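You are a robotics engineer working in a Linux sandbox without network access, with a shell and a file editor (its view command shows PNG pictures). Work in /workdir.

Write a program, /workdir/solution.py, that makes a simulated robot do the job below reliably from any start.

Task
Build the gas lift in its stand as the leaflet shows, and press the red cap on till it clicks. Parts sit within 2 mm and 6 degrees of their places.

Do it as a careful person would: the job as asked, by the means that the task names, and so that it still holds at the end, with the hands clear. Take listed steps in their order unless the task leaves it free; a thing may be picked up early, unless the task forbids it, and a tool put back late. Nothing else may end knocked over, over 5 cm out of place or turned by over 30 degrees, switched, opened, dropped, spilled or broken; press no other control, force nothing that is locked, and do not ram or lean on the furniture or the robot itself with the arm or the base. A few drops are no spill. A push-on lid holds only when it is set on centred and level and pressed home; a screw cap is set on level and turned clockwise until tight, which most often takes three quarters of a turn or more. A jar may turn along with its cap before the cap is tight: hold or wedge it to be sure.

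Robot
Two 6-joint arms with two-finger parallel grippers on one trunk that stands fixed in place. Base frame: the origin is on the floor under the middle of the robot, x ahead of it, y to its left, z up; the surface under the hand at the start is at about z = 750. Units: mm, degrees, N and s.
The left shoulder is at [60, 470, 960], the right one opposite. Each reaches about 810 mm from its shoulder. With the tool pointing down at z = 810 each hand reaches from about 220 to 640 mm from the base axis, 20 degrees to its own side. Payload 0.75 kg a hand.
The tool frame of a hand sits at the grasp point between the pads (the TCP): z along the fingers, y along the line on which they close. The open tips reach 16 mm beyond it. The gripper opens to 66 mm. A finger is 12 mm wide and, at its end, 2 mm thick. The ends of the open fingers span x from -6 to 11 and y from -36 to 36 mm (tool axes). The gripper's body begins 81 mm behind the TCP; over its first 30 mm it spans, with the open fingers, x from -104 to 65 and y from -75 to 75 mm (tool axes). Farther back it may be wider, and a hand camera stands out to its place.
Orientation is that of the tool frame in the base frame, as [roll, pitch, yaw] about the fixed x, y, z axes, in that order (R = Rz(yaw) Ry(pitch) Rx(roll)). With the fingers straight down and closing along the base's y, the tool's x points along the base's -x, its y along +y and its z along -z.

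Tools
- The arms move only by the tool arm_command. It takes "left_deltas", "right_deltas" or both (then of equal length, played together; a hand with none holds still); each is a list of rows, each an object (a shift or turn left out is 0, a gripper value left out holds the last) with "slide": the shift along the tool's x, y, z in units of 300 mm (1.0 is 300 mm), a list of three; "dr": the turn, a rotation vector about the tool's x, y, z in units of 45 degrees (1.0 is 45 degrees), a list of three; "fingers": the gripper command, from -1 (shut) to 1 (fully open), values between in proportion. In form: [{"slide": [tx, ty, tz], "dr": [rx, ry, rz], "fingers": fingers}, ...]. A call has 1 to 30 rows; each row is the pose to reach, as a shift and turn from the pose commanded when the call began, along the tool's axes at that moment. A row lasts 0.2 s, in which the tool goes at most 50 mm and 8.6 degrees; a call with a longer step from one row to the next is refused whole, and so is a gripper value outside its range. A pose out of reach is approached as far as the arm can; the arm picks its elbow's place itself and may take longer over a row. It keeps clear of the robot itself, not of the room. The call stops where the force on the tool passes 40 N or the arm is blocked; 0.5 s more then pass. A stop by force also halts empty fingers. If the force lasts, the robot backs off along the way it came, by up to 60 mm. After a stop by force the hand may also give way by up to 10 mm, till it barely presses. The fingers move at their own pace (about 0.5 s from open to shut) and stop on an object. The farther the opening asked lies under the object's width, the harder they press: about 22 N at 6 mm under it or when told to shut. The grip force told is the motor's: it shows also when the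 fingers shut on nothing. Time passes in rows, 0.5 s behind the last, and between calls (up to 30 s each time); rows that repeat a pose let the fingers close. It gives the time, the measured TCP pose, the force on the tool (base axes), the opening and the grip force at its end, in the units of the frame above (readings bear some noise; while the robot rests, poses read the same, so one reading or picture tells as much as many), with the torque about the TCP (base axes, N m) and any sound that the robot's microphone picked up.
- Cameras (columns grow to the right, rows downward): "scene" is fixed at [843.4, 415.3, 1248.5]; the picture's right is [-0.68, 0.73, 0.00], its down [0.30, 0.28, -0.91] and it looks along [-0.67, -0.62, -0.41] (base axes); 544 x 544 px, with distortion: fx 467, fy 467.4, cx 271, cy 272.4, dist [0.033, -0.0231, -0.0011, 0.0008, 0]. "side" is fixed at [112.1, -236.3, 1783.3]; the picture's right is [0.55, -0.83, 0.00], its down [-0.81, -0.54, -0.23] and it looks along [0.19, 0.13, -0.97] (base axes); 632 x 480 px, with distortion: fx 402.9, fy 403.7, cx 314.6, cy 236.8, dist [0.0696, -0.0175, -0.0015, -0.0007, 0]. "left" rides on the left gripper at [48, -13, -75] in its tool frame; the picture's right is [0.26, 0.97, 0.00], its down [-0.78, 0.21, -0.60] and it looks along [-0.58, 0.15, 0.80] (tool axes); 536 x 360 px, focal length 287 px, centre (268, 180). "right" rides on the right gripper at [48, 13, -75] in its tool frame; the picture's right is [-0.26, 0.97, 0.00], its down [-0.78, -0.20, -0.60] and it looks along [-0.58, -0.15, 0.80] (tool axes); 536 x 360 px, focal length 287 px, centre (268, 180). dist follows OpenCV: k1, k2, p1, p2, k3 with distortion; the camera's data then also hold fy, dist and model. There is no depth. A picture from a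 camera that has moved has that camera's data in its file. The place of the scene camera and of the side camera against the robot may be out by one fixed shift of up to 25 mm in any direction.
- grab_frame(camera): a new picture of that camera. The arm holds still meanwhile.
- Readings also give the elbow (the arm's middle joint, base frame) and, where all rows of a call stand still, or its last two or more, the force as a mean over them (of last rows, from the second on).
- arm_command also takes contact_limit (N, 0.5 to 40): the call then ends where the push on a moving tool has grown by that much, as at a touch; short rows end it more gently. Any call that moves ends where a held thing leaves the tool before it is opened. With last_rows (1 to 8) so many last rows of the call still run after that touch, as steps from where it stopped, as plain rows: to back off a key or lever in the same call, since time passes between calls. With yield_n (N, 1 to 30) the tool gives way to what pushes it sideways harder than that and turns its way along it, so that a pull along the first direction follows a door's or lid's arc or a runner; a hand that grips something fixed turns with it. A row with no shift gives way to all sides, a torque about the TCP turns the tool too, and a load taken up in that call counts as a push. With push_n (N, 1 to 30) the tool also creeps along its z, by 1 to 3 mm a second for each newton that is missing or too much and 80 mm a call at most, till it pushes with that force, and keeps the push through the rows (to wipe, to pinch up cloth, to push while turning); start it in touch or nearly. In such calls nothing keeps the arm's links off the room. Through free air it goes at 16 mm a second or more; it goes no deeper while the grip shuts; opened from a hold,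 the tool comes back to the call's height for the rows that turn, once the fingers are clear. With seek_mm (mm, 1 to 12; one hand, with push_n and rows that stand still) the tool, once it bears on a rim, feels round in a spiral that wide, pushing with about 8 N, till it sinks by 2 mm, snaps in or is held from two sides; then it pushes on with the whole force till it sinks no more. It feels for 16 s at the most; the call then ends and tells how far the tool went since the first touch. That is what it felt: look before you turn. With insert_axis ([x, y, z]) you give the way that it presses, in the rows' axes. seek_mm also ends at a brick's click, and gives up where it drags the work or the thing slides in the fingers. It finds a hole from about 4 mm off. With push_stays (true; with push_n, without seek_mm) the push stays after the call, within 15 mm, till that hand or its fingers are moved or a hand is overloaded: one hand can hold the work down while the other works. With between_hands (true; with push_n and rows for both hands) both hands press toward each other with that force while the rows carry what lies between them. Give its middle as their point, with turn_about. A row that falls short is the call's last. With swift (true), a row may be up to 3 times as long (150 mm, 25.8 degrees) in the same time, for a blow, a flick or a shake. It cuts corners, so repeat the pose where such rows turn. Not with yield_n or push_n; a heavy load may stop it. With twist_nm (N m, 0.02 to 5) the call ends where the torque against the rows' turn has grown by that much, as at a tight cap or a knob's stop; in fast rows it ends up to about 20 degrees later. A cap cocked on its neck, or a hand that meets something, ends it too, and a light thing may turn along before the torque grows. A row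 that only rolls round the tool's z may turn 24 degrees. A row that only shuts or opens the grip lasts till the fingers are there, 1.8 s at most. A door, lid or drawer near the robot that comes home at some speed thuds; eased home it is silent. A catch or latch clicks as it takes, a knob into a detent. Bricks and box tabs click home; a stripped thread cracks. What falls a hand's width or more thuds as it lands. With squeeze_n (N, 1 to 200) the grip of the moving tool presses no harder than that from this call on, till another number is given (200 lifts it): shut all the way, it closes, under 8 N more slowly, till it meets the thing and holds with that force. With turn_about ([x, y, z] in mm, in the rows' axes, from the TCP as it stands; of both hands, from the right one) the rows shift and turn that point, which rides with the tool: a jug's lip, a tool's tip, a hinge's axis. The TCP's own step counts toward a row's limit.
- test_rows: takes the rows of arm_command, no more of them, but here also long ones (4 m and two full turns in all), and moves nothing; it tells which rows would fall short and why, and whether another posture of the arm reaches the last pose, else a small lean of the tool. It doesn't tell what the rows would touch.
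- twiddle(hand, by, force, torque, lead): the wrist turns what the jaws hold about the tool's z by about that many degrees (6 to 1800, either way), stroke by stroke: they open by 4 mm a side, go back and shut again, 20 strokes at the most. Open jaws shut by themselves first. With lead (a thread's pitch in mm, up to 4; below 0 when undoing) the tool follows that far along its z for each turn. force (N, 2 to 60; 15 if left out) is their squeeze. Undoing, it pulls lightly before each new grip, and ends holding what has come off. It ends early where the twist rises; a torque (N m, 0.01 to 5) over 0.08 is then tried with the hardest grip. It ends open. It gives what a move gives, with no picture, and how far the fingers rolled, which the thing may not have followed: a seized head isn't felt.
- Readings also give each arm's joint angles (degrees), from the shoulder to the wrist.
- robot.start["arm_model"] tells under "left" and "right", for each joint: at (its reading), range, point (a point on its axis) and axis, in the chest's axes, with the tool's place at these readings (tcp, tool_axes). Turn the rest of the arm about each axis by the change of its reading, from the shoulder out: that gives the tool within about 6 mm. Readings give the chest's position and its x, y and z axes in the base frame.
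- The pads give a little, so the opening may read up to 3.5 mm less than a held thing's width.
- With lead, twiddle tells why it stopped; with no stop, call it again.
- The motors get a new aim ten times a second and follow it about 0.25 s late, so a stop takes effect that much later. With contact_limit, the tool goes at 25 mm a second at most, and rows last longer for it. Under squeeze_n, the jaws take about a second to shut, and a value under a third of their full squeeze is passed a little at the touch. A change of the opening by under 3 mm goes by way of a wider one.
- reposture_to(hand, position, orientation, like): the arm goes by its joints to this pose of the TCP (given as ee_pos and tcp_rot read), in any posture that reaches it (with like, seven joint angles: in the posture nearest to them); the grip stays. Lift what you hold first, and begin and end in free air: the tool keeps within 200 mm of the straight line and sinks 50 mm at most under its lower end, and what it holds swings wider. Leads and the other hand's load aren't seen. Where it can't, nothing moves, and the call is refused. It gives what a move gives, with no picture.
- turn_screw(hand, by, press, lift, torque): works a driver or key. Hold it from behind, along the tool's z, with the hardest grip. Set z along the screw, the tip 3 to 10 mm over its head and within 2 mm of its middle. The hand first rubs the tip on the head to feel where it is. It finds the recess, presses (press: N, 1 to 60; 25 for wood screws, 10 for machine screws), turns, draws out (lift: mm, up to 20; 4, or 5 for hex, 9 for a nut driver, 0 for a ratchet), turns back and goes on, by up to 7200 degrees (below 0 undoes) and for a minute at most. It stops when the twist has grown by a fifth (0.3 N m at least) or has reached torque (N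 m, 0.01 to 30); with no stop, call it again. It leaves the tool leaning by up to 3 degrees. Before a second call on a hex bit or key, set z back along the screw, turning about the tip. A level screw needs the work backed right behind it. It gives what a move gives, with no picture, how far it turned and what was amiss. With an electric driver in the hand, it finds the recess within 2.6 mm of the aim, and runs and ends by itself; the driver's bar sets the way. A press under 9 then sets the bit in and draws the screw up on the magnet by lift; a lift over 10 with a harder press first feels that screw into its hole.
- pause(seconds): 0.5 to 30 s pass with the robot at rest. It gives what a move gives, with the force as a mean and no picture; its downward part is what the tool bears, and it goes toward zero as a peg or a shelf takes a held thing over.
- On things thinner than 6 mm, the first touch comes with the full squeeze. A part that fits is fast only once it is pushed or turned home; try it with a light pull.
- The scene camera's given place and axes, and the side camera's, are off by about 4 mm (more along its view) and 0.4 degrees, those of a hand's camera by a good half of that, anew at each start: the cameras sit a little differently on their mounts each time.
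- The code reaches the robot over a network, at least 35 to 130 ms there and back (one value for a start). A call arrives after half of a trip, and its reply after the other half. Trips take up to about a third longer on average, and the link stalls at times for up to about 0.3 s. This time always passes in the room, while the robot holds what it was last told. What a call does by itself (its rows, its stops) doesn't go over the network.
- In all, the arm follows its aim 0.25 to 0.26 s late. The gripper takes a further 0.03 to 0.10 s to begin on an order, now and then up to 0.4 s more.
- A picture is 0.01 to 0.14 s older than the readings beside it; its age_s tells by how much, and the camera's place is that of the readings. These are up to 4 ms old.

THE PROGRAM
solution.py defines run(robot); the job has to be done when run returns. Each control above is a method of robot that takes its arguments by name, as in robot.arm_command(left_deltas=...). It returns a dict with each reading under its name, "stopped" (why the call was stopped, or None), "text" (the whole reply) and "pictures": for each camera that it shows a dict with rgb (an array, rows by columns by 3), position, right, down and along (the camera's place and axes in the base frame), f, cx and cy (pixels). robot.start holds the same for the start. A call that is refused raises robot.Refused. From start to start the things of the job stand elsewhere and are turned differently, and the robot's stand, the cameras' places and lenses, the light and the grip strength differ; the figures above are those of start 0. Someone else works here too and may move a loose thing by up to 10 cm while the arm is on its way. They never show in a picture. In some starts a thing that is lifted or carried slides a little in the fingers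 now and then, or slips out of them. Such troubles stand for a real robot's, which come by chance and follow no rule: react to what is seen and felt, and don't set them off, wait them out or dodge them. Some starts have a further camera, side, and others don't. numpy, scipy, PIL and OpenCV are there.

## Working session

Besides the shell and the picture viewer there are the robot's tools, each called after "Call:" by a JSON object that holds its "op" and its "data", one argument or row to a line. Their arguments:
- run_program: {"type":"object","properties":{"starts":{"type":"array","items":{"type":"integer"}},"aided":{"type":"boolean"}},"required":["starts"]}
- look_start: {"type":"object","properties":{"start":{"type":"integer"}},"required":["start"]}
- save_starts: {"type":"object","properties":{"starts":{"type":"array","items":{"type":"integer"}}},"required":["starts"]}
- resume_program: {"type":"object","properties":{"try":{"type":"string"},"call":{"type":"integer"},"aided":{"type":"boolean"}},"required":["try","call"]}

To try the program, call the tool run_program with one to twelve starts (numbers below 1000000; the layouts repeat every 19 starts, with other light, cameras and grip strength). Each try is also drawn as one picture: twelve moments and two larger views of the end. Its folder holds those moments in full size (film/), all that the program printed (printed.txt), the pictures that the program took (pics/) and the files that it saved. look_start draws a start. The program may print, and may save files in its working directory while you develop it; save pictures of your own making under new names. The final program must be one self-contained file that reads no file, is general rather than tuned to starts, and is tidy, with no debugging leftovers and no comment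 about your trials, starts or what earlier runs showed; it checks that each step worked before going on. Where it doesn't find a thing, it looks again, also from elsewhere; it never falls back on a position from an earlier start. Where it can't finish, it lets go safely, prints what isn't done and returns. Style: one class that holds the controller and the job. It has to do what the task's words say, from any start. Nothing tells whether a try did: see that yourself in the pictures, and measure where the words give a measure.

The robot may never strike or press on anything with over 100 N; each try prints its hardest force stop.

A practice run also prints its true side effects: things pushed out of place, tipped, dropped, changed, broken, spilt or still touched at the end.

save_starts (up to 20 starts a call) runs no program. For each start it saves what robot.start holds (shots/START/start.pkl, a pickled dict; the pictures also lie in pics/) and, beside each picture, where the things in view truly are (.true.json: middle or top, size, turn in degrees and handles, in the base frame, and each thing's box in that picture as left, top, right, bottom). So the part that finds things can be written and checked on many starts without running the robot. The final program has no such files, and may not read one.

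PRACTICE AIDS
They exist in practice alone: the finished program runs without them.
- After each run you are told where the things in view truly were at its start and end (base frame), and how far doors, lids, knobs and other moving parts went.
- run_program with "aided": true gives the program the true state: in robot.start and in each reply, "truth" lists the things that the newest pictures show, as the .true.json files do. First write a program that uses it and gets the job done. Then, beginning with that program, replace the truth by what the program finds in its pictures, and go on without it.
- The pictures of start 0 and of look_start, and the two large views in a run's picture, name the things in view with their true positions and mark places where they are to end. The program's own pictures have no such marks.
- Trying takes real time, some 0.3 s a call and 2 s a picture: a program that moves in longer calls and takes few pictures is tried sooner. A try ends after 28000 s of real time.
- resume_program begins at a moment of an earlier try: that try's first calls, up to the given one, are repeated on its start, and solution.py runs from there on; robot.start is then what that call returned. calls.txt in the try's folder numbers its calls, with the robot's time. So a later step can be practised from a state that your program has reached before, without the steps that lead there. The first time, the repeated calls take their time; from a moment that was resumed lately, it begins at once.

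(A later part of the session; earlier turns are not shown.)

```bash
cd /workdir && cat src/f_job.py
```

```text
    # ---------------------------------------------------------------- the job

    def survey(self):
        """Look over the table with the empty hands, and find whatever isn't known."""
        hands = [hand for hand in HANDS if not self.held(hand)]
        self.views = []
        for hand in hands:
            self.park(hand)
            for x, y in ((300, 320), (450, 250), (290, 150), (440, 60), (330, -40), (400, -130)):
                self.look_at(hand, (x, y * SIDE[hand], TABLE), 370)
            if hand not in self.mounted:
                self.calibrate_mount([view for view in self.views if view.hand == hand])
        overview = list(self.views)
        lost = [name for name in LANDMARKS
                if sum((name in view.anchors) - (name in view.doubts) for view in overview) < (name not in self.found)]
        if lost:
            self.find_landmarks(lost)
            for hand, name in itertools.product(hands[::-1], lost * 2):
                self.look_at(hand, self.landmark(name)[:3, 3], 320)
            for view in overview:
                self.calibrate(view)
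            for name in lost:
                if sum(name in view.anchors for view in self.views) < 3:
                    self.found.discard(name)
                    raise Trouble(f"the {name} can't be made out")
        if self.bench is None:
            self.bench = at(self.landmark("board")[:3, 3])
        self.find_parts()

    def find_parts(self):
        """Look for the missing parts in the latest views: in their holders, and then all over."""
        discs, pegs = self.parts[2:5], [(*peg, PEG_SEAT) for peg in PEGS]
        for part, holder in ((self.parts[0], (*SOCKET, 0)), *zip(discs, pegs), *itertools.product(discs, pegs)):
            pose = self.landmark("board") @ at(holder)
            if not part.carrier and self.is_vacant(pose) and self.likeness(part, self.views, pose) > 0.23:
                self.note(part, pose)
        missing = sorted((part for part in self.parts if not part.carrier), key=lambda part: -part.height)
        for part in missing:
            self.search(part, self.views)
        for part in missing:
            if part.carrier and (tilt_of(part.local) > 3 or part.kind not in ("tube", "buffer")):
                self.look_closer(part)

    def find_landmarks(self, names):
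        """Find the board or the stand anew in the latest views, and fit the arms' models to them."""
        self.found -= set(names)
        for name in names:
            self.loosen(name, 30)
            self.state[STATE[name]] = self.spot_landmark(name, self.views)
        self.found |= set(names)
        prior = self.covariance
        for reach in (60 if self.bench is None else 25, 12):
            self.covariance = prior
            for view in self.views:
                self.place_view(view)
            self.update_filter(self.sightings(self.views, names), reach)

    def pick(self, part):
        """Take a part up, and see how it sits in the fingers."""
        try:
            hand, grasp, _ = self.plan(part)
        except Trouble:
            (self.roll_clear if abs(tilt_of(part.local) - 90) < 20 else self.look_closer)(part)
            raise
        way = self.way_out(self.pose_of(part) @ grasp)
        self.park(HANDS[hand == "left"])
        self.travel(hand, self.reach(hand, at(self.headroom(part) * way) @ self.pose_of(part) @ grasp)[0],
                    2 * part.radius + FINGER_ROOM)
        for height, tolerance in ((30, 2.5), (6, 1.3)):
            self.confirm(part, self.look(hand))
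            if not self.settle(hand, at(height * way) @ self.pose_of(part) @ grasp, tolerance):
                part.carrier = None
                raise Trouble(f"something is in the way at the {part.name}")
        if self.sink(hand, self.pose_of(part) @ grasp, 6, -8 if self.lies_flat(part) else 0) is not None:
            self.ease(hand)
        self.stay(hand, 0, 6, squeeze_n=part.squeeze)
        self.loosen(part.carrier, 2)
        if abs(self.opening(hand) + 1.5 - 2 * part.radius) > 3.5:
            self.stay(hand, 2 * part.radius + FINGER_ROOM)
            part.carrier = None
            raise Trouble(f"the fingers didn't get hold of the {part.name}")
        lift = 50 + part.height * (tilt_of(part.local) > 45)
        self.note(part, self.pose_of(part), hand)
        part.local[1, 3] = 0
        self.withdraw(hand, lift)

    def bring(self, part, berth):
        """Carry a held part over a berth; gives its turn about the berth's axis."""
        hand, spins = part.carrier, turn("z", np.arange(0, 360, 5))
        height = berth.entry + 25
        tools = self.pose_of(berth) @ spins @ inv(part.local)
        joints = self.reach(hand, shift(z=height) @ tools)[0]
        costs = self.awkwardness(hand, part, shift(z=berth.drop + 3) @ tools, height - berth.drop - 12)
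        costs += norm(joints - self.joints[hand], axis=1) / 500
        if np.isinf(costs.min()):
            raise Trouble(f"the {part.name} sits too crooked in the fingers")
        self.park(HANDS[hand == "left"])
        self.travel(hand, joints[costs.argmin()])
        return spins[costs.argmin()]

    def lower(self, part, berth):
        """Lower a held part into a berth, feeling for the way in wherever it is held up."""
        hand, spin = part.carrier, self.bring(part, berth)
        height = berth.entry + 8
        for attempt, offset in enumerate(((0, 0), *FEELING)):
            if berth.carrier in self.check_grip(part).doubts and attempt < 2 and part.doubts < 2:
                part.doubts += 1
                self.found.discard(berth.carrier)
                raise Trouble(f"the {berth.carrier} isn't where it was")
            tool = self.pose_of(berth) @ spin @ inv(part.local)
            tool = at(turn("z", np.degrees(np.arctan2(tool[1, 0], tool[0, 0])))[:3, :2] @ offset) @ tool
            if not self.settle(hand, shift(z=height) @ tool, 1.1 if attempt and berth.entry else 3):
                height += 8
            elif attempt:
                held_up = self.sink(hand, tool, height, berth.drop or -12)
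                self.loosen(berth.carrier, 1)
                if held_up is None and not berth.drop:
                    self.found.discard(berth.carrier)
                    raise Trouble(f"there is nothing under the {part.name}")
                if self.is_home(part, berth, held_up):
                    return
                height = berth.entry + 8 if held_up is None or berth.entry < 20 else held_up + 8
            else:
                continue
            self.steer(hand, shift(z=height + 3) @ tool)
        raise Trouble(f"the {part.name} won't go on")

    def is_home(self, part, berth, held_up):
        """Whether a lowered part has gone all the way, rather than stopped or tipped in the fingers."""
        leeway = 10 if not berth.entry else 4.5 if berth.final else 2.8
        if held_up is not None and held_up > berth.drop + leeway:
            return False
        if not berth.entry or part.height > 100:
            return True
        before = part.local
        self.check_grip(part)
        change = inv(before) @ part.local
        return tilt_of(change) < 12 and change[2, 3] < 0.4 * (berth.entry - berth.drop)

    def let_go(self, part, pose, entry):
        """Open as wide as there is room for, so that nothing clings to a finger, and draw away."""
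        hand = part.carrier
        self.ease(hand)
        openings = np.linspace(2 * part.radius + FINGER_ROOM, OPEN, 4)
        room = np.array([self.clearance(hand, self.joints[hand], self.solids(), width) for width in openings])
        self.note(part, pose)
        for opening in (openings[0], openings[room > min(room[0] - 1, 4)].max()):
            self.stay(hand, opening)
        self.withdraw(hand, max(entry + 25, self.headroom(part)))

    def put_down(self, part, to_seat=True):
        """Leave a held part in its next berth, and give that berth."""
        berth = self.plan(part, to_seat)[2]
        self.lower(part, berth)
        self.let_go(part, self.pose_of(berth), berth.entry)
        return berth

    def is_seated(self, part):
        """See from two sides whether a part sits on the stand where it belongs."""
        berth = self.seat_of(part)
        point = self.pose_of(berth)[:3, 3] + (0, 0, 0.7 * part.height)
        hand = self.hand_for(point)
        views = [self.look_at(hand, point, 135 + 0.7 * part.height, (x, SIDE[hand], 0.5)) for x in (-1.5, 0.5)]
        views, seat = [view for view in views if view], self.pose_of(berth)
        if not views:
            raise Trouble("the stand can't be looked at")
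        pose = self.fit_outline(part, views, seat, (1, 1, 2, 1, 1, 1))
        if self.likeness(part, views, pose) < 0.3 or norm((pose - seat)[:3, 3]) > 5:
            return False
        # The discs of the bearing have one outline: the stack's height and the balls tell them apart.
        high = pose[2, 3] > seat[2, 3] - 1.4
        balls = any(self.ripple(part, view, pose) > 0.022 for view in views)
        return {"cage": high or balls, "washer": high and not balls}.get(part.kind, True)

    def check_seat(self, part):
        """Count a part as fitted if it is seen on its seat, and else as lost."""
        self.note(part, self.pose_of(self.seat_of(part)))
        part.fitted = self.is_seated(part)
        if not part.fitted:
            part.carrier = None
            raise Trouble(f"the {part.name} isn't on its seat")

    def advance(self, part):
        """Take a part one stage on: to its seat, or to a rest on the way there."""
        if len(self.found) < 2 or not all(other.carrier for other in self.parts if other is part or other.height > 100):
            self.survey()
        if not part.carrier:
            return self.check_seat(part)
        if part.carrier not in HANDS:
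            self.pick(part)
        self.check_grip(part)
        self.clicked = False
        if self.put_down(part).final:
            self.check_seat(part)

    def touch(self, part, point):
        """Set shut fingertips down on a point of a part (in its frame); gives the hand."""
        def spot(height):
            return shift(z=height) @ at((self.pose_of(part) @ at(point))[:3, 3])

        pitch, spin = grid(np.arange(-40, 41, 10), np.arange(0, 360, 10))
        holds = turn("z", spin) @ turn("y", 180 + pitch) @ shift(np.clip(0.3 * pitch, -4, 4)) @ at(-FINGERTIP)
        costs = np.array([self.awkwardness(hand, part, spot(0) @ holds, 45, 24) for hand in HANDS])
        if np.isinf(costs.min()):
            raise Trouble(f"neither hand gets at the {part.name}")
        hand, hold = HANDS[costs.min(1).argmin()], holds[costs.min(0).argmin()]
        self.park(HANDS[hand == "left"])
        self.travel(hand, self.reach(hand, spot(40) @ hold)[0], 24)
        for height, opening, tolerance in ((12, 24, 3), (8, 0, 1.1)):
            self.confirm(part, self.look(hand))
            self.stay(hand, opening)
            self.settle(hand, spot(height) @ hold, tolerance)
        if self.sink(hand, spot(0) @ hold, 8, -12) is None:
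            raise Trouble(f"the fingers missed the {part.name}")
        return hand

    def roll_clear(self, part):
        """Roll a lying part under the fingertips, toward the side that has more room."""
        pose, angle = self.pose_of(part), np.radians(np.arange(-35, 36, 10))[:, None]
        middle, ways = (pose @ shift(z=part.height / 2))[:3, 3], np.cross(pose[:3, 2], [(0, 0, 1), (0, 0, -1)])
        way = ways[distance_to(self.solids(without=[part.name, "table"]), middle + 30 * ways).argmax()]
        tips = middle + part.radius * ((angle - angle[0] + np.sin(angle)) * way + np.cos(angle) * (0, 0, 1))
        hand = self.touch(part, carried(inv(pose), tips)[0])
        self.ease(hand)
        self.follow(hand, self.reach(hand, at(tips - tips[0]) @ self.aim(hand))[0].repeat(2, 0), push=5)
        part.carrier = None
        self.ease(hand)
        self.steer(hand, shift(z=8) @ self.aim(hand), 1.5)

    def press_cap(self, cap):
        """Press on the cap, harder and harder till it clicks."""
        hand = self.touch(cap, (0, 0, cap.height + 4))
        start = self.tool(hand)
        for push in range(4, 48, 4):
            if self.clicked or self.follow(hand, [self.wanted[hand]], push=push):
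                break
            if norm((self.tool(hand) - start)[:3, 3]) > 9:
                raise Trouble("the fingers slid off the cap")
        if not self.clicked:
            raise Trouble("the cap didn't click")
        self.withdraw(hand, 60)
        self.check_seat(cap)

    def stand_back(self):
        for hand in HANDS:
            self.withdraw(hand, max(TABLE + 240 - self.tool(hand)[2, 3], 0))

    def leave(self):
        """Set down whatever is held, and take both hands away."""
        for hand in HANDS:
            with contextlib.suppress(Trouble, self.robot.Refused):
                if self.held(hand):
                    self.put_down(self.held(hand), to_seat=False)
            with contextlib.suppress(Trouble, self.robot.Refused):
                if self.held(hand):
                    self.sink(hand, self.aim(hand), 0, TABLE - self.aim(hand)[2, 3])
                    self.let_go(self.held(hand), self.pose_of(self.held(hand)), 0)
        for hand in HANDS:
            with contextlib.suppress(Trouble, self.robot.Refused):
                self.park(hand)

    def undone(self):
        """The parts that aren't on the stand yet, or the cap while it hasn't clicked."""
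        return [part for part in self.parts if not part.fitted or part.kind == "cap" and not self.clicked]

    def build(self):
        """Fit the parts in the leaflet's order, beginning a step anew where it goes wrong."""
        self.stand_back()
        while self.undone() and self.undone()[0].attempts < ATTEMPTS:
            part = self.undone()[0]
            part.attempts += 1
            try:
                (self.press_cap if part.fitted and part.carrier else self.advance)(part)
            except (Trouble, self.robot.Refused) as trouble:
                print(f"Trouble: {trouble}.")
                self.stand_back()
        self.leave()
        for part in self.undone():
            print(f"Not done: the {part.name} {'has not clicked' if part.fitted else 'is not fitted'}.")
        if not self.undone():
            print("The gas lift is built and its cap has clicked.")


def run(robot):
    GasLiftBuilder(robot).build()
```

```bash
cd /workdir && sed -n 295,373p src/a_head.py; sed -n 1,36p src/b_motion.py
```

```text
def directed_edges(rgb):
    """For eight directions, thin edges marked 0 to 100 by how far they stand out of the grain."""
    x, y = np.meshgrid(np.arange(-7.0, 8), np.arange(-7.0, 8))
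    slopes, ridges = [], []
    for cos, sin in turn("z", np.arange(8) * 22.5)[:, :2, 0]:
        across, along = cos * x + sin * y, cos * y - sin * x
        kernel = across * np.exp(-across ** 2 / 1.8 - along ** 2 / 16)
        slope = norm(cv2.filter2D(rgb, -1, kernel / np.abs(kernel).sum()), axis=2)
        beside = [cv2.warpAffine(slope, np.array([[1, 0, way * cos], [0, 1, way * sin]]), slope.shape[::-1])
                  for way in (-1, 1)]
        slopes.append(slope)
        ridges.append(slope >= np.maximum(*beside))
    slopes = np.array(slopes)
    grain = np.exp(cv2.blur(np.log(slopes.mean(0) + 0.1), (81, 81)))
    grain = np.minimum(grain, 1.3 * np.median(slopes[:, :120:3, ::3].mean(0)) + 0.1)
    clear = np.clip((slopes / grain - 2) / 2.5, 0, 1) * ridges * (slopes > 0.7 * slopes.max(0))
    return (100 * clear).astype(np.uint8)


def round_outline(part, eye, count):
    """Edge points of a round thing seen from eye (in its frame), with tangents and weights."""
    flat = np.maximum(np.hypot(eye[..., 0], eye[..., 1]), 1e-3)[..., None]
    bearing, height = np.arctan2(eye[..., 1], eye[..., 0])[..., None], eye[..., 2:]
    points, tangents, weights = [], [], []

    def add(radius, angle, z, upright, weight):
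        angle, z, weight = np.broadcast_arrays(bearing + angle, z, weight)
        cos, sin = np.cos(angle), np.sin(angle)
        points.append(np.stack([radius * cos, radius * sin, z], -1))
        tangents.append(np.stack([0 * z, 0 * z, 0 * z + 1] if upright else [-sin, cos, 0 * z], -1))
        weights.append(weight.astype(float))

    around = (np.arange(count) + 0.5) * 2 * np.pi / count
    for index, (radius, bottom, top) in enumerate(part.steps):
        front = flat * np.cos(around) > radius
        if index == 0:
            add(radius, around, bottom, False, front | (height < bottom))
            add(radius - part.bevel, around, top, False, front | (height > top))
        else:
            add(radius, around[::2], bottom, False, front[..., ::2] & (height > bottom))
        marks = int(count * (top - bottom) / (6.3 * part.radius))
        levels = bottom + (np.arange(marks) + 0.5) * (top - bottom) / max(marks, 1)
        for side in (-1, 1):
            add(radius, side * np.arccos(np.minimum(radius / flat, 1)), levels, True,
                (flat > radius) * np.minimum(1.5 * flat / np.hypot(flat, height - levels), 1))
    for radius, z, facing in part.bores:
        add(radius, around[::2], z, False, facing * (height - z) > 0.2 * flat)
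    return np.concatenate(points, -2), np.concatenate(tangents, -2), np.concatenate(weights, -1)


def plate_outline(half, with_boss):
    """Points round a plate's top face, their tangents and their side (1 to 4; 0 on the boss)."""
    rows = []
    for quarter in range(4):
        outward, along = turn("z", 90 * quarter)[:3, :2].T
        reach, length = half[quarter % 2], half[1 - quarter % 2]
        rows += [(*(reach * outward + mark * along), *along, quarter + 1)
                 for mark in np.arange(4 - length, length - 3, 4.0)]
    for radius, angle in zip(*grid((BOSS_RADIUS, BOSS_BORE) * with_boss, np.arange(0, 360, 12))):
        outward, along = turn("z", angle)[:3, :2].T
        rows.append((*(radius * outward + (0, 0, BOSS_HEIGHT)), *along, 0))
    rows = np.array(rows)
    return rows[:, :3], rows[:, 3:6], rows[:, 6]


def finger_outline(opening):
    """Silhouette points of the open fingers in the tool frame, with tangents."""
    points, tangents = [], []
    for side in (-1, 1):
        corner = finger_corners(FINGER[:2], opening, side)
        for start, end, count in ((4, 0, 24), (0, 2, 6), (3, 7, 24)):
            along = corner[end] - corner[start]
            points.append(corner[start] + np.linspace(0.15, 0.85, count)[:, None] * along)
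            tangents.append(np.tile(side * along / norm(along), (count, 1)))
    return np.concatenate(points), np.concatenate(tangents)



class Trouble(Exception):
    """A step that didn't work."""


class GasLiftBuilder:
    """The controller and the job."""

    def __init__(self, robot):
        self.robot = robot
        self.random = np.random.default_rng(0)
        self.covariance = np.diag(np.concatenate([ARM_SPREAD, ARM_SPREAD, [30, 30, 8] * 2]) ** 2)
        self.state = np.zeros(len(self.covariance))
        self.found, self.mounted, self.adrift = set(), set(), set(HANDS)
        self.views = []
        # A part's pose is kept relative to its carrier: a hand, a landmark or the table.
        self.parts = [SimpleNamespace(name=name, kind=kind, seat=seat, carrier=None, local=None,
                                      fitted=False, doubts=0, swaps=0, attempts=0, decoys=[], **SHAPES[kind]) for name, kind, seat in LEAFLET]
        for part in self.parts:
            part.radius, part.height = part.steps[0][0], part.steps[0][1] + part.steps[-1][2]
        self.bench, self.clicked = None, False
        self.reply, self.joints = None, {}
        self.read(robot.start)
        self.command, self.wanted, self.faded_at = (dict(self.joints) for _ in range(3))
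        self.lean, self.trim = ({hand: np.zeros(6) for hand in HANDS} for _ in range(2))

    # ---------------------------------------------------------------- readings and motion

    def read(self, reply):
        self.reply = reply
        self.clicked |= any(sound in str(reply.get("heard")) for sound in ("click", "snap"))
        for hand in HANDS:
            roll, pitch, yaw = reply[hand + "_tcp_rot"]
            tool = at(reply[hand + "_ee_pos"]) @ turn("z", yaw) @ turn("y", pitch) @ turn("x", roll)
            self.joints[hand] = solve_joints(hand, tool, 0 * ARM_SPREAD)[0]
```

```bash
cd /workdir && cat src/d_parts.py
```

```text
    # ---------------------------------------------------------------- finding parts

    def edge_scores(self, view, pixels, normals, slack):
        """How clear an edge with that normal lies within slack pixels of each pixel (up to 1)."""
        if slack not in view.edge_maps:
            if not view.edge_maps:
                view.edge_maps[0] = directed_edges(view.rgb)
            disc = cv2.getStructuringElement(cv2.MORPH_ELLIPSE, (2 * slack + 1,) * 2)
            layers = [cv2.GaussianBlur(cv2.dilate(layer, disc), (0, 0), 0.5 * slack)
                      for layer in view.edge_maps[0]]
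            layers = [layer - 0.6 * cv2.blur(layer, (10 * slack + 11,) * 2) for layer in layers]
            view.edge_maps[slack] = np.array(layers).astype(np.int8)
        direction = np.round(np.arctan2(normals[..., 1], normals[..., 0]) * 8 / np.pi).astype(int) % 8
        return view.edge_maps[slack][(direction, *self.cells(view, pixels))] / 100

    def match(self, part, views, poses, slack, solids=None):
        """How well poses of a part fit the views, to within slack mm, and how much of it shows."""
        merit, shown = np.zeros(len(poses)), np.zeros(len(poses))
        middle = np.array([[0, 0, part.height / 2]])
        for view in views:
            local = inv(view.camera) @ poses
            centres = carried(local, middle)[:, 0]
            near = np.flatnonzero((centres[:, 2] > 40) & np.all(
                np.abs(centres[:, :2]) < view.centre / view.focal * centres[:, 2:] + middle[0, 2], 1))
            if not len(near):
                continue
            local = local[near]
            points, tangents, weights = round_outline(part, inv(local)[:, :3, 3], 14 if slack > 2 else 28)
            pixels, normals = self.project(view, local, points, tangents)
            cells = self.cells(view, pixels)
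            weights *= self.in_sight(view, carried(poses[near], points), solids) if solids else view.free[cells]
            scale = np.log2(slack * view.focal / np.median(centres[near, 2]))
            fit = self.edge_scores(view, pixels, normals, 2 ** int(np.clip(scale + 0.3, 0, 4)))
            if part.colour and not part.carrier:
                inner = self.cells(view, self.pixels(view, carried(local, 0.78 * points + 0.22 * middle)))
                outer = norm(points[..., :2], axis=-1) > 0.9 * part.radius
                fit = np.where(view.colours[part.colour][inner] | ~view.free[inner] | ~outer, fit, -0.3)
            merit[near] += (weights * fit).mean(1)
            shown[near] += weights.mean(1)
        return merit, shown

    def best_guess(self, part, views, place, guesses, spread, coarse):
        """Home in from guesses good to coarse mm; place turns their rows of numbers into poses."""
        def rank(rows, slack):
            merit, shown = self.match(part, views, place(*rows.reshape(-1, len(spread)).T), slack)
            return (merit / (shown + 0.3 * np.sqrt(len(views)))).reshape(rows.shape[:-1])

        scores = np.concatenate([rank(rows, coarse) for rows in np.array_split(guesses, len(guesses) // 2000 + 1)])
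        for keep, slack in zip((120, 50, 20, 10, 6), np.geomspace(coarse, 0.6, 6)[1:]):
            guesses = guesses[np.argsort(-scores)[:keep]]
            jitter = self.random.normal(size=(len(guesses), 30, len(spread))) * spread * slack
            jitter[:, 0] = 0
            tried = guesses[:, None] + jitter
            scores = rank(tried, slack)
            guesses, scores = tried[np.arange(len(tried)), scores.argmax(1)], scores.max(1)
        return place(*guesses[scores.argmax()])

    def fit_outline(self, part, views, pose, spread, axes=np.eye(4)):
        """Fit a part's outline to sharp edges; spread is how far it may shift and turn on the axes."""
        frame = axes.copy()
        frame[:3, 3] = (pose @ shift(z=part.height / 2))[:3, 3]
        solids, spread = self.solids(held=True, without=[part.name]), np.array(spread, float)
        step, probes = np.zeros(6), np.vstack([np.zeros(6), 0.01 * np.eye(6)])
        for reach in (8, 5, 4, 3, 3):
            poses = frame @ nudge(step + probes) @ inv(frame) @ pose
            rows = []
            for view in views:
                local = inv(view.camera) @ poses
                points, tangents, weights = round_outline(part, inv(local[0])[:3, 3], 48)
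                weights *= self.in_sight(view, carried(poses[0], points), solids)
                pixels, normals = self.project(view, local[0], points, tangents)
                slopes = 100 * ((self.pixels(view, carried(local[1:], points)) - pixels) * normals).sum(-1)
                gaps, clear = self.sharp_edges(view, pixels, normals, reach)
                rows.append(np.column_stack([slopes.T, gaps, 0.5 * weights * clear]))
            *slopes, misfit, clear = np.concatenate(rows).T
            slopes = np.array(slopes)
            wanted = misfit + step @ slopes
            for width in (reach, 0.5 * reach, 0.35 * reach):
                weighted = slopes * clear / (1 + (misfit / width) ** 2) ** 2
                step = np.linalg.solve(weighted @ slopes.T + np.diag(spread ** -2), weighted @ wanted)
                misfit = wanted - step @ slopes
        return frame @ nudge(step) @ inv(frame) @ pose

    def likeness(self, part, views, pose):
        """The share of a part's outline at this pose that the views bear out."""
        merit, shown = self.match(part, views, pose[None], 1, self.solids(held=True, without=[part.name]))
        return merit[0] / (shown[0] + 0.05)

    def resting(self, part, x, y, heading, tilt):
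        """Poses of a part with its middle over x, y, let down onto the table or a plate."""
        poses = shift(x, y) @ turn("z", heading) @ turn("y", tilt) @ shift(z=-part.height / 2)
        angle, z = grid(np.arange(12) * np.pi / 6, part.steps[0][1:])
        rims = carried(poses, np.column_stack([part.radius * np.cos(angle), part.radius * np.sin(angle), z]))
        plates = [solid for solid in self.solids() if solid.name in LANDMARKS]
        raised = distance_to(plates, rims * (1, 1, 0) + (0, 0, PLATE - 1)) < 0
        return shift(z=(np.where(raised, PLATE, TABLE) - rims[..., 2]).max(-1)) @ poses

    def search(self, part, views, near=None):
        """Look for a loose part near a point or anywhere on the table, and note it if it is there."""
        x, y = grid(np.arange(165, 640, 10.0), np.arange(-540, 540, 10.0))
        spots = np.column_stack([x, y, np.full(len(x), TABLE + 6 + min(part.radius, part.height / 2))])
        others = self.solids(held=True, without=["table", "post", *LANDMARKS]) + part.decoys
        spots = spots[distance_to(others, spots) > part.radius - 12]
        if near is not None:
            spots = spots[norm((spots - near)[:, :2], axis=1) < 20]
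        votes, counts = np.zeros(len(spots)), np.zeros(len(spots))
        for view in views:
            cells = self.cells(view, self.pixels(view, carried(inv(view.camera), spots)))
            coloured = view.colours.get(part.colour, view.free).astype(np.uint8)
            votes += view.free[cells] * cv2.dilate(coloured, np.ones((15, 15), np.uint8))[cells]
            counts += view.free[cells]
        spots = spots[votes > 0.5 * counts]
        if not len(spots):
            return

        def place(*numbers):
            poses = self.resting(part, *numbers)
            taken = distance_to(others, (poses @ shift(z=part.height / 2 + 5))[..., :3, 3]) < 4
            return shift(z=1e4 * taken) @ poses

        families = [([0], [0], 0)]
        if part.height > 10:
            families.append((np.arange(0, 360 if part.kind == "cylinder" else 180, 15), [90], 0))
        if part.height < 30:
            families.append((np.arange(0, 360, 30), [20, 40, 65], 2.5))
        found = []
        for headings, tilts, leeway in families:
            spot, heading, tilt = grid(range(len(spots)), headings, tilts)
            pose = self.best_guess(part, views, place, np.column_stack([spots[spot, :2], heading, tilt]),
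                                   (0.7, 0.7, 50 / max(part.height, 20), leeway), 6)
            spread = (3, 3, 2, 8, 8, 8) if leeway else (3, 3, 0.5, 0.01, 0.01, 8)
            pose = self.right_way_round(part, views, self.fit_outline(part, views, pose, spread))
            found.append((self.likeness(part, views, pose) - 0.02 * leeway, pose))
        likeness, pose = max(found, key=lambda entry: entry[0])
        if likeness > 0.33:
            self.note(part, pose)

    def right_way_round(self, part, views, pose):
        """The pose or its reverse: the open end is the one that looks hollow, else the lower one."""
        both = np.array([pose, pose @ shift(z=part.height) @ turn("x", 180)])
        if part.kind == "cylinder":
            return pose
        hollow = 0.03 * both[:, 2, 2]
        if part.kind in ("tube", "cap"):
            ring = turn("z", np.arange(0, 360, 20))[:, :3, 0] * part.radius
            solids = self.solids(held=True, without=[part.name])
            for view, end in itertools.product(views, range(2)):
                eye = (inv(both[end]) @ view.camera)[:3, 3]
                rings = [carried(both[end], share * ring) for share in (0.28, 0.8)]
                if eye[2] < -0.2 * norm(eye) and self.in_sight(view, rings[0], solids).all():
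                    inner, outer = (np.percentile(view.rgb[self.cells(view, self.pixels(
                        view, carried(inv(view.camera), points)))].sum(1), 30) + 9 for points in rings)
                    hollow[end] += (np.clip(np.log(outer / inner), 0, 0.3) - 0.12) * -eye[2] / norm(eye)
        return both[hollow.argmax()]

    def ripple(self, part, view, pose):
        """How clearly a flat part's top face shows the ring of balls that marks the cage; nan if unseen."""
        angle, radius = grid(np.arange(96) * np.pi / 48, BALL_CIRCLE + np.array([-1.2, 0, 1.2]))
        ring = carried(pose, np.column_stack(
            [radius * np.cos(angle), radius * np.sin(angle), 0 * angle + part.steps[0][2]]))
        seen = self.in_sight(view, ring, self.solids(held=True, without=[part.name]))
        shade = np.log(view.rgb[self.cells(view, self.pixels(view, carried(inv(view.camera), ring)))].sum(1) + 9)
        sectors = shade.reshape(BALLS, -1, 3)[seen.reshape(BALLS, -1).all(1)]
        if len(sectors) < 4 or np.median(sectors) > np.log(765):
            return np.nan
        return np.median(sectors - sectors.mean(1, keepdims=True), 0).std()

    def look_closer(self, part):
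        """Picture a part from three sides to be sure that it is there, and how it lies."""
        pose, views = self.pose_of(part), []
        middle = (pose @ shift(z=part.height / 2))[:3, 3]
        for bearing in np.degrees(np.arctan2(pose[1, 2], pose[0, 2])) + (0, 180, 90):
            side = turn("z", bearing)[:3, 0] + (0, 0, 0.5)
            views.append(self.look_at(self.hand_for(middle), middle, 130 + 0.7 * part.height, side))
        part.carrier = None
        self.search(part, [view for view in views if view], middle)
        if not part.carrier:
            part.decoys = [*part.decoys[-1:], drum(at(middle), 12, -20, 30, "decoy")]

    def hand_for(self, point):
        """The empty hand that is nearest to a point."""
        return max((hand for hand in HANDS if not self.held(hand)), key=lambda hand: SIDE[hand] * point[1])

    def confirm(self, part, view):
        """Correct a resting part's place by a close view, or note that it has gone."""
        lean = 0.01 if tilt_of(part.local) < 3 else 1.5
        pose = self.fit_outline(part, [view], self.pose_of(part), (2, 2, 0.3, lean, lean, 2))
        if self.likeness(part, [view], pose) < 0.25:
            part.carrier = None
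            raise Trouble(f"the {part.name} isn't where it was")
        self.note(part, pose)
        ripple = self.ripple(part, view, pose)
        if part.kind == "cage" and ripple < 0.025 or part.kind == "washer" and ripple > 0.07:
            for other in self.parts:
                if other.height < 10 and other.kind != part.kind and not other.fitted and part.swaps < 2:
                    part.swaps += 1
                    part.carrier, part.local, other.carrier, other.local = (
                        other.carrier, other.local, part.carrier, part.local)
                    raise Trouble(f"what was taken for the {part.name} is the {other.name}")

    def check_grip(self, part):
        """See how a part sits in the fingers now: much as it did, or slid and swung."""
        view, size = self.look(part.carrier), max(part.height, 40)

        def place(x, z, swing):
            return view.tool @ shift(x, 0, z + 12) @ turn("y", swing) @ shift(z=-12) @ part.local

        guesses = grid(np.arange(-12, 13, 3), np.arange(-12, 0.3 * size, 3), np.arange(-90, 91, 400 / size))
        slid = self.best_guess(part, [view], place, np.column_stack(guesses), (0.6, 0.6, 120 / size), 1 + size / 50)
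        same, slid = (self.fit_outline(part, [view], pose, (2, 0.7, 2, 1.5, 3, 1.5), view.tool)
                      for pose in (place(0, 0, 0), slid))
        gain = self.likeness(part, [view], slid) - self.likeness(part, [view], same)
        part.local = inv(view.tool) @ (slid if gain > 0.04 + tilt_of(inv(same) @ slid) / 800 else same)
        return view
```

```bash
cd /workdir && cat src/c_vision.py
```

```text
    # ---------------------------------------------------------------- pictures

    def look(self, hand):
        """Take a picture with a hand's camera and correct that arm's model by it."""
        picture = self.robot.grab_frame(camera=hand)["pictures"][hand]
        view = self.make_view(hand, picture)
        self.calibrate(view)
        self.views = self.views[-21:] + [view]
        return view

    def make_view(self, hand, picture):
        rgb = np.asarray(picture["rgb"], np.float32)
        grain = np.abs(rgb - cv2.GaussianBlur(rgb, (0, 0), 1.5)).mean(2)[:90]
        view = SimpleNamespace(
            hand=hand, rgb=cv2.GaussianBlur(rgb, (0, 0), 0.6), colours=colour_masks(rgb),
            noise=0.6 + np.median(grain), focal=picture["f"], edge_maps={},
            centre=np.array([picture["cx"], picture["cy"]]) - 0.5, joints=self.joints[hand].copy(),
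            opening=self.opening(hand), load=self.load(hand), anchors=set(), doubts=set())
        self.place_view(view)
        return view

    def place_view(self, view):
        """Give a view its pose and its finger mask from the present calibration."""
        errors = self.errors(view.hand)
        view.tool = true_frames(view.hand, view.joints, errors, view.load)[3]
        view.camera = view.tool @ camera_mount(view.hand, errors)
        hidden = np.zeros(view.rgb.shape[:2], np.uint8)
        for side, first in zip(*grid((-1, 1), range(3))):
            corners = finger_corners(FINGER[first:first + 2], view.opening, side)
            pixels = self.pixels(view, carried(inv(view.camera) @ view.tool, corners))
            cv2.fillConvexPoly(hidden, cv2.convexHull(pixels.round().astype(np.int32)), 1)
        rim = 7 if view.hand in self.mounted else 25
        view.free = cv2.dilate(hidden, np.ones((rim, rim), np.uint8)) == 0
        view.free[:3] = view.free[-3:] = view.free[:, :3] = view.free[:, -3:] = False

    @staticmethod
    def pixels(view, points):
        """Where points given in the camera's frame fall in its picture."""
        depth = np.maximum(points[..., 2:], 1.0)
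        return np.clip(view.focal * points[..., :2] / depth + view.centre, -9000, 9000)

    def project(self, view, pose, points, tangents):
        """Pixels and unit normals of edge points of a thing posed in the camera's frame."""
        pixels = self.pixels(view, carried(pose, points))
        along = self.pixels(view, carried(pose, points + 0.2 * tangents)) - pixels
        return pixels, along[..., ::-1] * (-1, 1) / (norm(along, axis=-1, keepdims=True) + 1e-9)

    @staticmethod
    def cells(view, pixels):
        """Row and column indices of pixels, clamped to the picture's (never free) border."""
        rows, columns = view.free.shape
        return (np.clip(pixels[..., 1] + 0.5, 0, rows - 1).astype(int),
                np.clip(pixels[..., 0] + 0.5, 0, columns - 1).astype(int))

    def in_sight(self, view, points, solids):
        """Which points (base frame) neither fingers nor solids hide in a view."""
        seen = view.free[self.cells(view, self.pixels(view, carried(inv(view.camera), points)))]
        seen[seen] = ~hidden_by(solids, view.camera[:3, 3], points[seen])
        return seen

    @staticmethod
    def profiles(image, pixels, normals, offsets):
        """An image's values along the normals, averaged a little along the edge."""
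        lines = pixels[:, None] + offsets[:, None] * normals[:, None]
        along = normals[:, None, ::-1] * (-1, 1)
        return sum(cv2.remap(image, (lines + side * along).astype(np.float32), None,
                             cv2.INTER_LINEAR, borderMode=cv2.BORDER_REPLICATE)
                   for side in (-1.5, 0, 1.5)) / 3

    @staticmethod
    def evidence(view, colour):
        """1 where a view shows a colour and -1 where it doesn't; pale wood may be burnt out to white."""
        doubtful = np.where(view.colours["white"] & (colour == "wood"), 0.5, -1)
        return (np.where(view.colours[colour], 1, doubtful) * view.free).astype(np.float32)

    def colour_edges(self, view, colour, pixels, normals, reach):
        """Along each outward normal: how far off the colour ends, and whether it does."""
        offsets = np.arange(-reach - 3, reach + 4.0)
        sums = np.cumsum(self.profiles(self.evidence(view, colour) / 2, pixels, normals, offsets), 1)
        best, rows = sums[:, 3:-3].argmax(1) + 3, np.arange(len(pixels))
        step = 2 * sums[rows, best] - sums[rows, best - 3] - sums[rows, best + 3]
        return offsets[best] + 0.5, (step > 1.7).astype(float)

    def sharp_edges(self, view, pixels, normals, reach, innermost=False):
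        """Along each normal: how far off the best or innermost edge lies, and how clear it is."""
        offsets = np.arange(-reach - 1.5, reach + 1.6, 0.5)
        values = self.profiles(view.rgb, pixels, normals, offsets)
        slope, offsets = norm(values[:, 4:] - values[:, :-4], axis=-1), offsets[3:-3]
        before, here, after = slope[:, :-2], slope[:, 1:-1], slope[:, 2:]
        peaks = here * ((here >= before) & (here >= after))
        first = (peaks > 0.3 * peaks.max(1, keepdims=True)).argmax(1)
        strongest = (peaks / (1 + (offsets / reach) ** 2)).argmax(1)
        best = (np.arange(len(pixels)), np.where(innermost, first, strongest))
        bend = np.maximum(2 * here[best] - before[best] - after[best], 1e-6)
        fraction = np.clip((after[best] - before[best]) / (2 * bend), -0.5, 0.5)
        clear = np.clip(peaks[best] / view.noise / 3 - 0.5, 0, 1)
        return offsets[best[1]] + 0.5 * fraction, clear

    # ---------------------------------------------------------------- calibration

    def errors(self, hand):
        return self.state[STATE[hand]]

    def landmark(self, name, state=None):
        """Pose of the middle of the top of the board's or the stand's plate."""
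        x, y, yaw = np.moveaxis((self.state if state is None else state)[..., STATE[name]], -1, 0)
        return shift(x, y, PLATE) @ turn("z", yaw)

    def seen_from(self, view, name, state):
        """Pose of a landmark, or of the fingers, in a view's camera frame for filter states."""
        errors = state[..., STATE[view.hand]]
        mount = camera_mount(view.hand, errors)
        if name == "fingers":
            return inv(mount)
        tool = true_frames(view.hand, view.joints, errors, view.load)[3]
        return inv(tool @ mount) @ self.landmark(name, state)

    def fade_local_error(self, hand, joints):
        """What a picture told beyond the arm's model holds only near the posture it was taken in."""
        keep = np.exp(-norm(joints - self.faded_at[hand]) / 25)
        local = STATE[hand][LOCAL]
        self.state[local] *= keep
        self.covariance[local] *= keep
        self.covariance[:, local] *= keep
        self.covariance[local, local] += (1 - keep ** 2) * ARM_SPREAD[LOCAL] ** 2
        self.faded_at[hand] = joints.copy()

    def loosen(self, name, millimetres):
        """Allow for a landmark having been shifted."""
        if name in LANDMARKS:
            self.covariance[STATE[name], STATE[name]] += (millimetres * np.array([1, 1, 0.35])) ** 2

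    def sightings(self, views, names):
        """The edges of the landmarks, and of the parts built on the stand, that each view should show."""
        found, solids = [], self.solids(held=True)
        for view, name in itertools.product(views, names):
            colour, half = LANDMARKS[name]
            edges = [plate_outline(half, name == "stand")]
            for part in (part for part in self.parts[1:] if part.fitted and name == "stand"):
                points, tangents, shown = round_outline(part, (inv(self.pose_of(part)) @ view.camera)[:3, 3], 24)
                edges.append((points[shown > 0] + (0, 0, part.seat), tangents[shown > 0], -np.sign(shown[shown > 0])))
            points, tangents, sides = map(np.concatenate, zip(*edges))
            seen = self.in_sight(view, carried(self.landmark(name), points), solids)
            if seen.sum() >= 12:
                found.append(SimpleNamespace(view=view, name=name, colour=colour, points=points[seen],
                                             tangents=tangents[seen], sides=sides[seen]))
        return found

    def calibrate(self, view):
        """Update the filter by the landmarks in a view, the nearer first; note those that don't fit."""
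        self.fade_local_error(view.hand, view.joints)
        self.place_view(view)
        names = sorted(self.found, key=lambda name: norm((self.landmark(name) - view.tool)[:2, 3]))
        for sight in self.sightings([view], names):
            if self.update_filter([sight], 9, strict=True):
                view.anchors.add(sight.name)
            elif len(sight.points) > 25:
                view.doubts.add(sight.name)
        self.place_view(view)

    def calibrate_mount(self, views):
        """Find how the camera sits on the hand from the fingers, sharp in the mean of all views."""
        mean = SimpleNamespace(**vars(views[0]))
        mean.rgb, mean.edge_maps = np.mean([view.rgb for view in views], 0), {}
        points, tangents = finger_outline(mean.opening)
        guesses = np.zeros((21 ** 3, len(ARM_SPREAD)))
        guesses[:, MOUNT] = np.column_stack(grid(*[np.linspace(-3.3, 3.3, 21)] * 3, 0, 0, 0)) * ARM_SPREAD[MOUNT]
        pixels, normals = self.project(mean, inv(camera_mount(mean.hand, guesses)), points, tangents)
        best = guesses[self.edge_scores(mean, pixels, normals, 2).mean(1).argmax()]
        self.state[STATE[mean.hand][MOUNT]] = best[MOUNT]
        if self.update_filter([SimpleNamespace(view=mean, name="fingers", colour=None, points=points,
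                                               tangents=tangents, sides=np.zeros(len(points)))], 5):
            self.mounted.add(mean.hand)

    def measure(self, sight, state, reach):
        """Find a sighting's edges near where a state puts them, and how they move with the state."""
        view = sight.view
        sight.used = np.concatenate([STATE[view.hand], STATE.get(sight.name, [])]).astype(int)
        probes = np.vstack([np.zeros(len(state)), 0.01 * np.eye(len(state))[sight.used]])
        poses = self.seen_from(view, sight.name, state + probes)
        pixels, normals = self.project(view, poses[0], sight.points, sight.tangents)
        moved = self.pixels(view, carried(poses[1:], sight.points)) - pixels
        sight.slopes = 100 * (moved * normals).sum(-1).T
        if sight.colour and reach > 9:
            sight.misfit, sight.clear = self.colour_edges(view, sight.colour, pixels, normals, reach)
        else:
            sight.misfit, sight.clear = self.sharp_edges(view, pixels, normals, reach + 2, sight.sides > 0)
        sight.wanted = sight.misfit + sight.slopes @ (state - self.state)[sight.used]

    def update_filter(self, sightings, reach, strict=False):
        """Iterated Kalman update, from coarse to fine; refused where too few edges match."""
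        state, size = self.state, len(self.state)
        while reach >= 2:
            for sight in sightings:
                self.measure(sight, state, reach)
            for width in (0.5 * reach, 0.25 * reach, 0.12 * reach):
                information, pull = np.zeros((size, size)), np.zeros(size)
                for sight in sightings:
                    weights = np.diag(sight.clear / max(1, 0.3 * reach) ** 2
                                      / (1 + (sight.misfit / max(width, 0.7)) ** 2) ** 2)
                    # Glare makes a plate look larger, and each of several views has its own error.
                    loose = np.column_stack([0.3 * (sight.sides > 0), (len(sightings) > 1)
                                             * sight.slopes[:, LOCAL] * ARM_SPREAD[LOCAL]])
                    weights -= weights @ loose @ inv(np.eye(7) + loose.T @ weights @ loose) @ loose.T @ weights
                    information[np.ix_(sight.used, sight.used)] += sight.slopes.T @ weights @ sight.slopes
                    pull[sight.used] += sight.slopes.T @ weights @ sight.wanted
                covariance = self.covariance @ inv(np.eye(size) + information @ self.covariance)
                state = self.state + covariance @ pull
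                for sight in sightings:
                    sight.misfit = sight.wanted - sight.slopes @ (state - self.state)[sight.used]
            reach = int(reach * 0.7)
        gaps = np.concatenate([np.where(sight.clear > 0.5, np.abs(sight.misfit), 9) for sight in sightings])
        matched = gaps < 1.3
        sides = [gaps[sightings[0].sides == side] < 3 for side in range(1, 5)] if strict else []
        on_plate = np.concatenate([sight.sides > 0 for sight in sightings])
        share = max(matched.mean(), matched[on_plate].sum() / (on_plate.sum() + 8))
        if share < 0.55 or any(side.sum() < 0.2 * len(side) - 1.5 for side in sides):
            return False
        self.state, self.covariance = state, (covariance + covariance.T) / 2
        return True

    def spot_landmark(self, name, views):
        """Match the plate's rectangle to its colour on a map of the table made from the views."""
        colour, half = LANDMARKS[name]
        xs, ys = np.arange(100, 660, 5.0), np.arange(-560, 560, 5.0)
        points = np.column_stack(grid(xs, ys, [PLATE]))
        votes, counts = np.zeros(len(points)), np.full(len(points), 0.5)
        for view in views:
            cells = self.cells(view, self.pixels(view, carried(inv(view.camera), points)))
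            votes += self.evidence(view, colour)[cells]
            counts += view.free[cells]
        evidence = (votes / counts).reshape(len(xs), len(ys))
        patch = np.column_stack(grid(np.arange(-190, 191, 5.0), np.arange(-190, 191, 5.0), [0]))
        best = (0.0,)
        for yaw in np.arange(-45, 45, 3):
            beyond = (np.abs(carried(turn("z", -yaw), patch)[:, :2]) - half).max(1)
            inside, around = beyond < 0, (beyond > 0) & (beyond < 25)
            kernel = (inside / inside.sum() - around / around.sum()).reshape(77, 77) / 2
            match = cv2.filter2D(evidence, -1, kernel, borderType=cv2.BORDER_CONSTANT)
            best = max(best, (match.max(), *points[match.argmax(), :2], yaw))
        if best[0] < 0.25:
            raise Trouble(f"the {name} isn't to be seen")
        return best[1:]
```

```bash
cd /workdir && cat dev/spy.py dev/e14.py dev/sum.sh dev/off.py; ls runs | tail -12
```

```text
TN={'tube':'outer tube','cap':'retaining cap','buffer':'rubber buffer','cylinder':'gas cylinder','washer':'bearing washer','cage':'ball cage'}
def V(a,n=1): return '['+' '.join('%g'%(x+0) for x in np.round(np.ravel(a).astype(float),n))+']'
def tru(g,p):
    if p.carrier is None: return 'none'
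    pose=g.pose_of(p); c=(pose@shift(z=p.height/2+(1 if p.kind in('cylinder','cap') else 0)))[:3,3]
    ts=[t for t in g.robot.fresh if t['name']==TN[p.kind]]; st=g.robot.truth.get('gas lift stand')
    s='m%s/%.0f'%(V(c-g.landmark('stand')[:3,3]),tilt_of(pose))
    if ts and st:
        t=min(ts,key=lambda t:norm(t['centre']-c)); s+=' t%s/%s'%(V(np.array(t['centre'])-[*st['centre'][:2],762]),t['tilt'])
    return s
def gstr(G): return V(G[:3,3])+V(np.degrees([np.arctan2(G[0,2],-G[2,2]),np.arcsin(G[1,2])]))
def spy(name,after):
    if not hasattr(GasLiftBuilder,name): return
    old=getattr(GasLiftBuilder,name)
    def new(g,*a,**k):
        try: r=old(g,*a,**k)
        except Trouble as e:
            if not hasattr(e,'told'): P('#%d p%d %s TROUBLE %s'%(len(g.robot.log)-1,g.robot.npic-1,name,e),V(g.likes[-2:],2)); e.told=1
            raise
        t=after(g,r,*a,**k)
        if t: P('#%d p%d %s'%(len(g.robot.log)-1,g.robot.npic-1,t))
        return r
    setattr(GasLiftBuilder,name,new)
def keep(g,p,v,tag,back=1):
    g.robot.marks.append((g.robot.npic-back,tag,p.kind,inv(v.camera)@(v.tool@p.local if p.carrier in HANDS else g.pose_of(p)))); return ''
def an(v): return ''.join(a[0] for a in v.anchors)+''.join('?'+a[0] for a in v.doubts)
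GasLiftBuilder.likes=[]; GasLiftBuilder.forces=[]
spy('likeness',lambda g,r,*a:g.likes.append(r))
GasLiftBuilder.fits=[]; GasLiftBuilder.rips=[]; spy('fit_outline',lambda g,r,*a:g.fits.append(r)); spy('ripple',lambda g,r,*a:g.rips.append(100*r))
spy('bearing',lambda g,r,*a:g.forces.append(r))
def pitch_of(G): G=inv(G); return np.degrees(np.arctan2(G[0,2],-G[2,2]))
spy('plan',lambda g,r,p,*a,**k:('' if r[2].final else 'rest %s/%.0f'%(V(g.pose_of(r[2])[:3,3],0),tilt_of(r[2].local))) if p.carrier in HANDS else '=== %s %s pitch %.0f %s q%s'%(p.name,r[0],pitch_of(r[1]),'' if r[2].final else 'relay',V(g.reach(r[0],g.pose_of(p)@r[1])[0],0)))
spy('confirm',lambda g,r,p,v:'confirm %.2f %s %s %s'%(g.likes[-1],tru(g,p),an(v),'rip %.1f'%(100*g.ripple(p,v,g.pose_of(p))) if p.height<10 else '')+keep(g,p,v,'c'))
spy('check_grip',lambda g,v,p,*a:'cg %s w%.1f %s %s %s'%(V(g.likes[-2:],2),g.opening(p.carrier),gstr(p.local),tru(g,p),an(v))+keep(g,p,v,'g'))
spy('search',lambda g,r,p,*a:'search %s %s %s'%(p.kind,p.carrier and V((g.pose_of(p)@shift(z=p.height/2))[:3,3],0)+'/%.0f'%tilt_of(p.local),V(g.likes[-3:],2)))
spy('sink',lambda g,r,h,t,a,b,*_:'sink %.0f..%.0f -> %s F%s lag%s'%(a,b,r and round(r,1),V(g.forces[-6:]),V((g.tool(h)-g.aim(h))[:3,3])))
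spy('is_seated',lambda g,r,p:'seated %s %.2f d%s rip%s %s'%(r,g.likes[-1],V((g.fits[-1]-g.pose_of(g.seat_of(p)))[:3,3]),V(g.rips[-2:]) if p.height<10 else '',tru(g,p))+keep(g,p,g.views[-2],'s',2)+keep(g,p,g.views[-1],'s'))
for n in('advance','stand_back','pick','lower','survey','travel','let_go','press_cap','roll_clear'): spy(n,lambda *a,**k:'')
def status(g,h,tag):
    P('#%d'%(len(g.robot.log)-1),tag,'lag',V((g.tool(h)-g.aim(h))[:3,3]),'F',V(g.reply[h+'_force'],0),'w',g.opening(h),[l for l in g.reply['text'].split('\n') if not l.startswith(('left_','right_','chest','time_s')) and 'joints allow' not in l])
import copy
_look=GasLiftBuilder.look
def look(g,hand):
    s={k:copy.deepcopy(v) for k,v in vars(g).items() if k in('state','parts','found','mounted','joints','faded_at','bench','command','wanted','lean','trim')}; s['covariance']=g.covariance.copy(); s['reply']=strip(g.reply)
    with open('snaps.pkl','ab') as f: pickle.dump(s,f)
    return _look(g,hand)
GasLiftBuilder.look=look
def go(g):
    old=g.stand_back; n=[0]; pick=g.pick
    def sb():
        n[0]+=1
        if n[0]>7: raise SystemError('too many troubles')
        old()
    def pk(p): pick(p); g.robot.busy=TN[p.kind]
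    g.stand_back=sb; g.pick=pk; g.build(); P('END',[p.name for p in g.undone()],'cpu %.0f'%time.process_time())
def main(rec):
    g=GasLiftBuilder(rec); go(g)
for r in "$@"; do echo "## $r"; grep -hE "${G:-TROUBLE|MOVED|HEARD|STOP|^END|Error|False}" $r/out.txt | cut -c1-${W:-130} | head -${H:-25}; done
"""offline: rebuild the builder's state from a run's log (views only)"""
import sys,glob,pickle,time,json,os,re
from PIL import Image
_src=''.join(open(f).read() for f in sorted(glob.glob('/workdir/src/*.py')))
for a in [a for a in sys.argv[1:] if '=>' in a]:
    o,n=a.split('=>'); assert o in _src,o; _src=_src.replace(o,n); sys.argv.remove(a)
exec(compile(_src,'/workdir/solution.py','exec'))
np.set_printoptions(suppress=True,precision=2,linewidth=200,legacy='1.25')
def pics(run):
    """yield (call index, hand, picture, last reply, truth)"""
    log=pickle.load(open(run+'/log.pkl','rb')); files=[f for f in sorted(glob.glob(run+'/pics/*.png'),key=lambda f:int(os.path.basename(f).split('_')[0])) if '/000_' not in f]
    k=0; last=log[0][2]
    for i,(name,kw,r) in enumerate(log):
        if isinstance(r,str): continue
        if name=='grab_frame':
            h=kw['camera']; p=dict(r['pictures'][h]); p['rgb']=np.array(Image.open(files[k]).convert('RGB')); p['file']=files[k]; k+=1
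            yield i,h,p,last,r.get('truth')
        elif 'left_ee_pos' in r: last=r
def truth_of(start):
    T={}
    for f in glob.glob(f'/workdir/shots/{start%19}/pics/*.true.json'):
        for t in json.load(open(f))['things']: T[t['name']]=t
    return T
def surveyed(run,n=20):
    log=pickle.load(open(run+'/log.pkl','rb'))
    g=GasLiftBuilder(SimpleNamespace(start=log[0][2])); g.rest=pics(run)
    for k,(i,h,p,r,t) in enumerate(g.rest):
        g.read(r); g.robot.grab_frame=lambda camera:{'pictures':{h:p}}; g.look(h).file=p['file']
        if k==11:
            for h in HANDS: g.calibrate_mount([v for v in g.views if v.hand==h])
            for name in LANDMARKS: g.find_landmark(name,g.views)
            prior=g.covariance
            for reach in (60,12):
                g.covariance=prior
                for v in g.views: g.place_view(v)
                g.update_filter(g.sightings(g.views,LANDMARKS),reach); g.parts[0].pose=g.landmark('board')@shift(*SOCKET)
        if k==n-1: break
    return g
def draw(g,part,view,pose,size=160,half=None):
    local=inv(view.camera)@pose; pts,tan,w=round_outline(part.shape,inv(local)[:3,3],40); px=g.pixels(view,carried(local,pts))
    c=(px.max(0)+px.min(0))/2; half=half or (px.max(0)-px.min(0)).max()*0.65+4; s=size/2/half
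    M=np.array([[s,0,size/2-s*c[0]],[0,s,size/2-s*c[1]]]); im=cv2.warpAffine(view.rgb,M,(size,size),flags=cv2.INTER_CUBIC)
    if part.kind=='tube': im=255*(np.clip(im,0,255)/255)**0.55
    im=np.clip(im,0,255).astype(np.uint8)[...,::-1].copy()
    for p in px[w>0]: cv2.circle(im,tuple(np.round(M@[*p,1]).astype(int).tolist()),0 if size<200 else 1,(0,255,0),-1)
    return im
def sheet(ims,cols,out):
    while len(ims)%cols: ims.append(0*ims[0])
    cv2.imwrite(out,np.vstack([np.hstack(ims[i:i+cols]) for i in range(0,len(ims),cols)]))
def marks(g,v):
    im=np.clip(v.rgb,0,255).astype(np.uint8)[...,::-1].copy()
    for name in LANDMARKS:
        L=inv(v.camera)@g.landmark(name); pts=plate_outline(LANDMARKS[name][1])[0][::2]
        for p in g.pixels(v,carried(L,pts)): cv2.circle(im,tuple(p.round().astype(int).tolist()),1,(0,255,0) if v.anchors else (0,0,255),-1)
    return im

def files_of(run): return [f for f in sorted(glob.glob(run+'/pics/*.png'),key=lambda f:int(os.path.basename(f).split('_')[0])) if '/000_' not in f]
def picture(f):
    j=json.load(open(f[:-4]+'.json')); return f.split('_')[-1][:-4],dict(rgb=np.clip(np.array(Image.open(f).convert('RGB'))*float(os.environ.get('GAIN',1)),0,255).astype('u1'),f=j['f'],cx=j['cx'],cy=j['cy'])
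def snaps(run,want=None):
    """yield (pic index, builder as it was before the look, hand, truth)"""
    f=open(run+'/snaps.pkl','rb')
    T=[r.get('truth') for n,kw,r in pickle.load(open(run+'/log.pkl','rb')) if n=='grab_frame'] if os.path.exists(run+'/log.pkl') else [None]*999
    for k,file in enumerate(files_of(run)):
        s=pickle.load(f)
        if want is None or k in want:
            h,p=picture(file)
            g=GasLiftBuilder(SimpleNamespace(start=s['reply'],grab_frame=lambda camera,p=p,h=h:{'pictures':{h:p}}))
            for new,old in zip(g.parts,s.pop('parts')): new.carrier,new.local,new.fitted=old.carrier,old.local,old.fitted
            vars(g).update(s); yield k,g,h,T[k]
        if want is not None and k>=max(want): return
def player(run,first):
    """a builder whose look_at replays the run's pictures from this one on"""
    it=snaps(run,range(first,999)); k,g,h,t=next(it); g0=SimpleNamespace(**vars(g)); it=itertools.chain([(k,g0,h,t)],it)
    def look_at(*a):
        g.k,o,h,g.truth=next(it); g.robot=o.robot; g.read(o.reply); return g.look(h)
    g.look_at=look_at; g.park=lambda h:None
    return g
def V(a,n=1): return '['+' '.join('%g'%(x+0) for x in np.round(np.ravel(a).astype(float),n))+']'
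019_start99
020_start110
021_start110
022_start110
023_start103
023_start105
023_start106
023_start107
023_start109
023_start111
023_start97
023_start99
```

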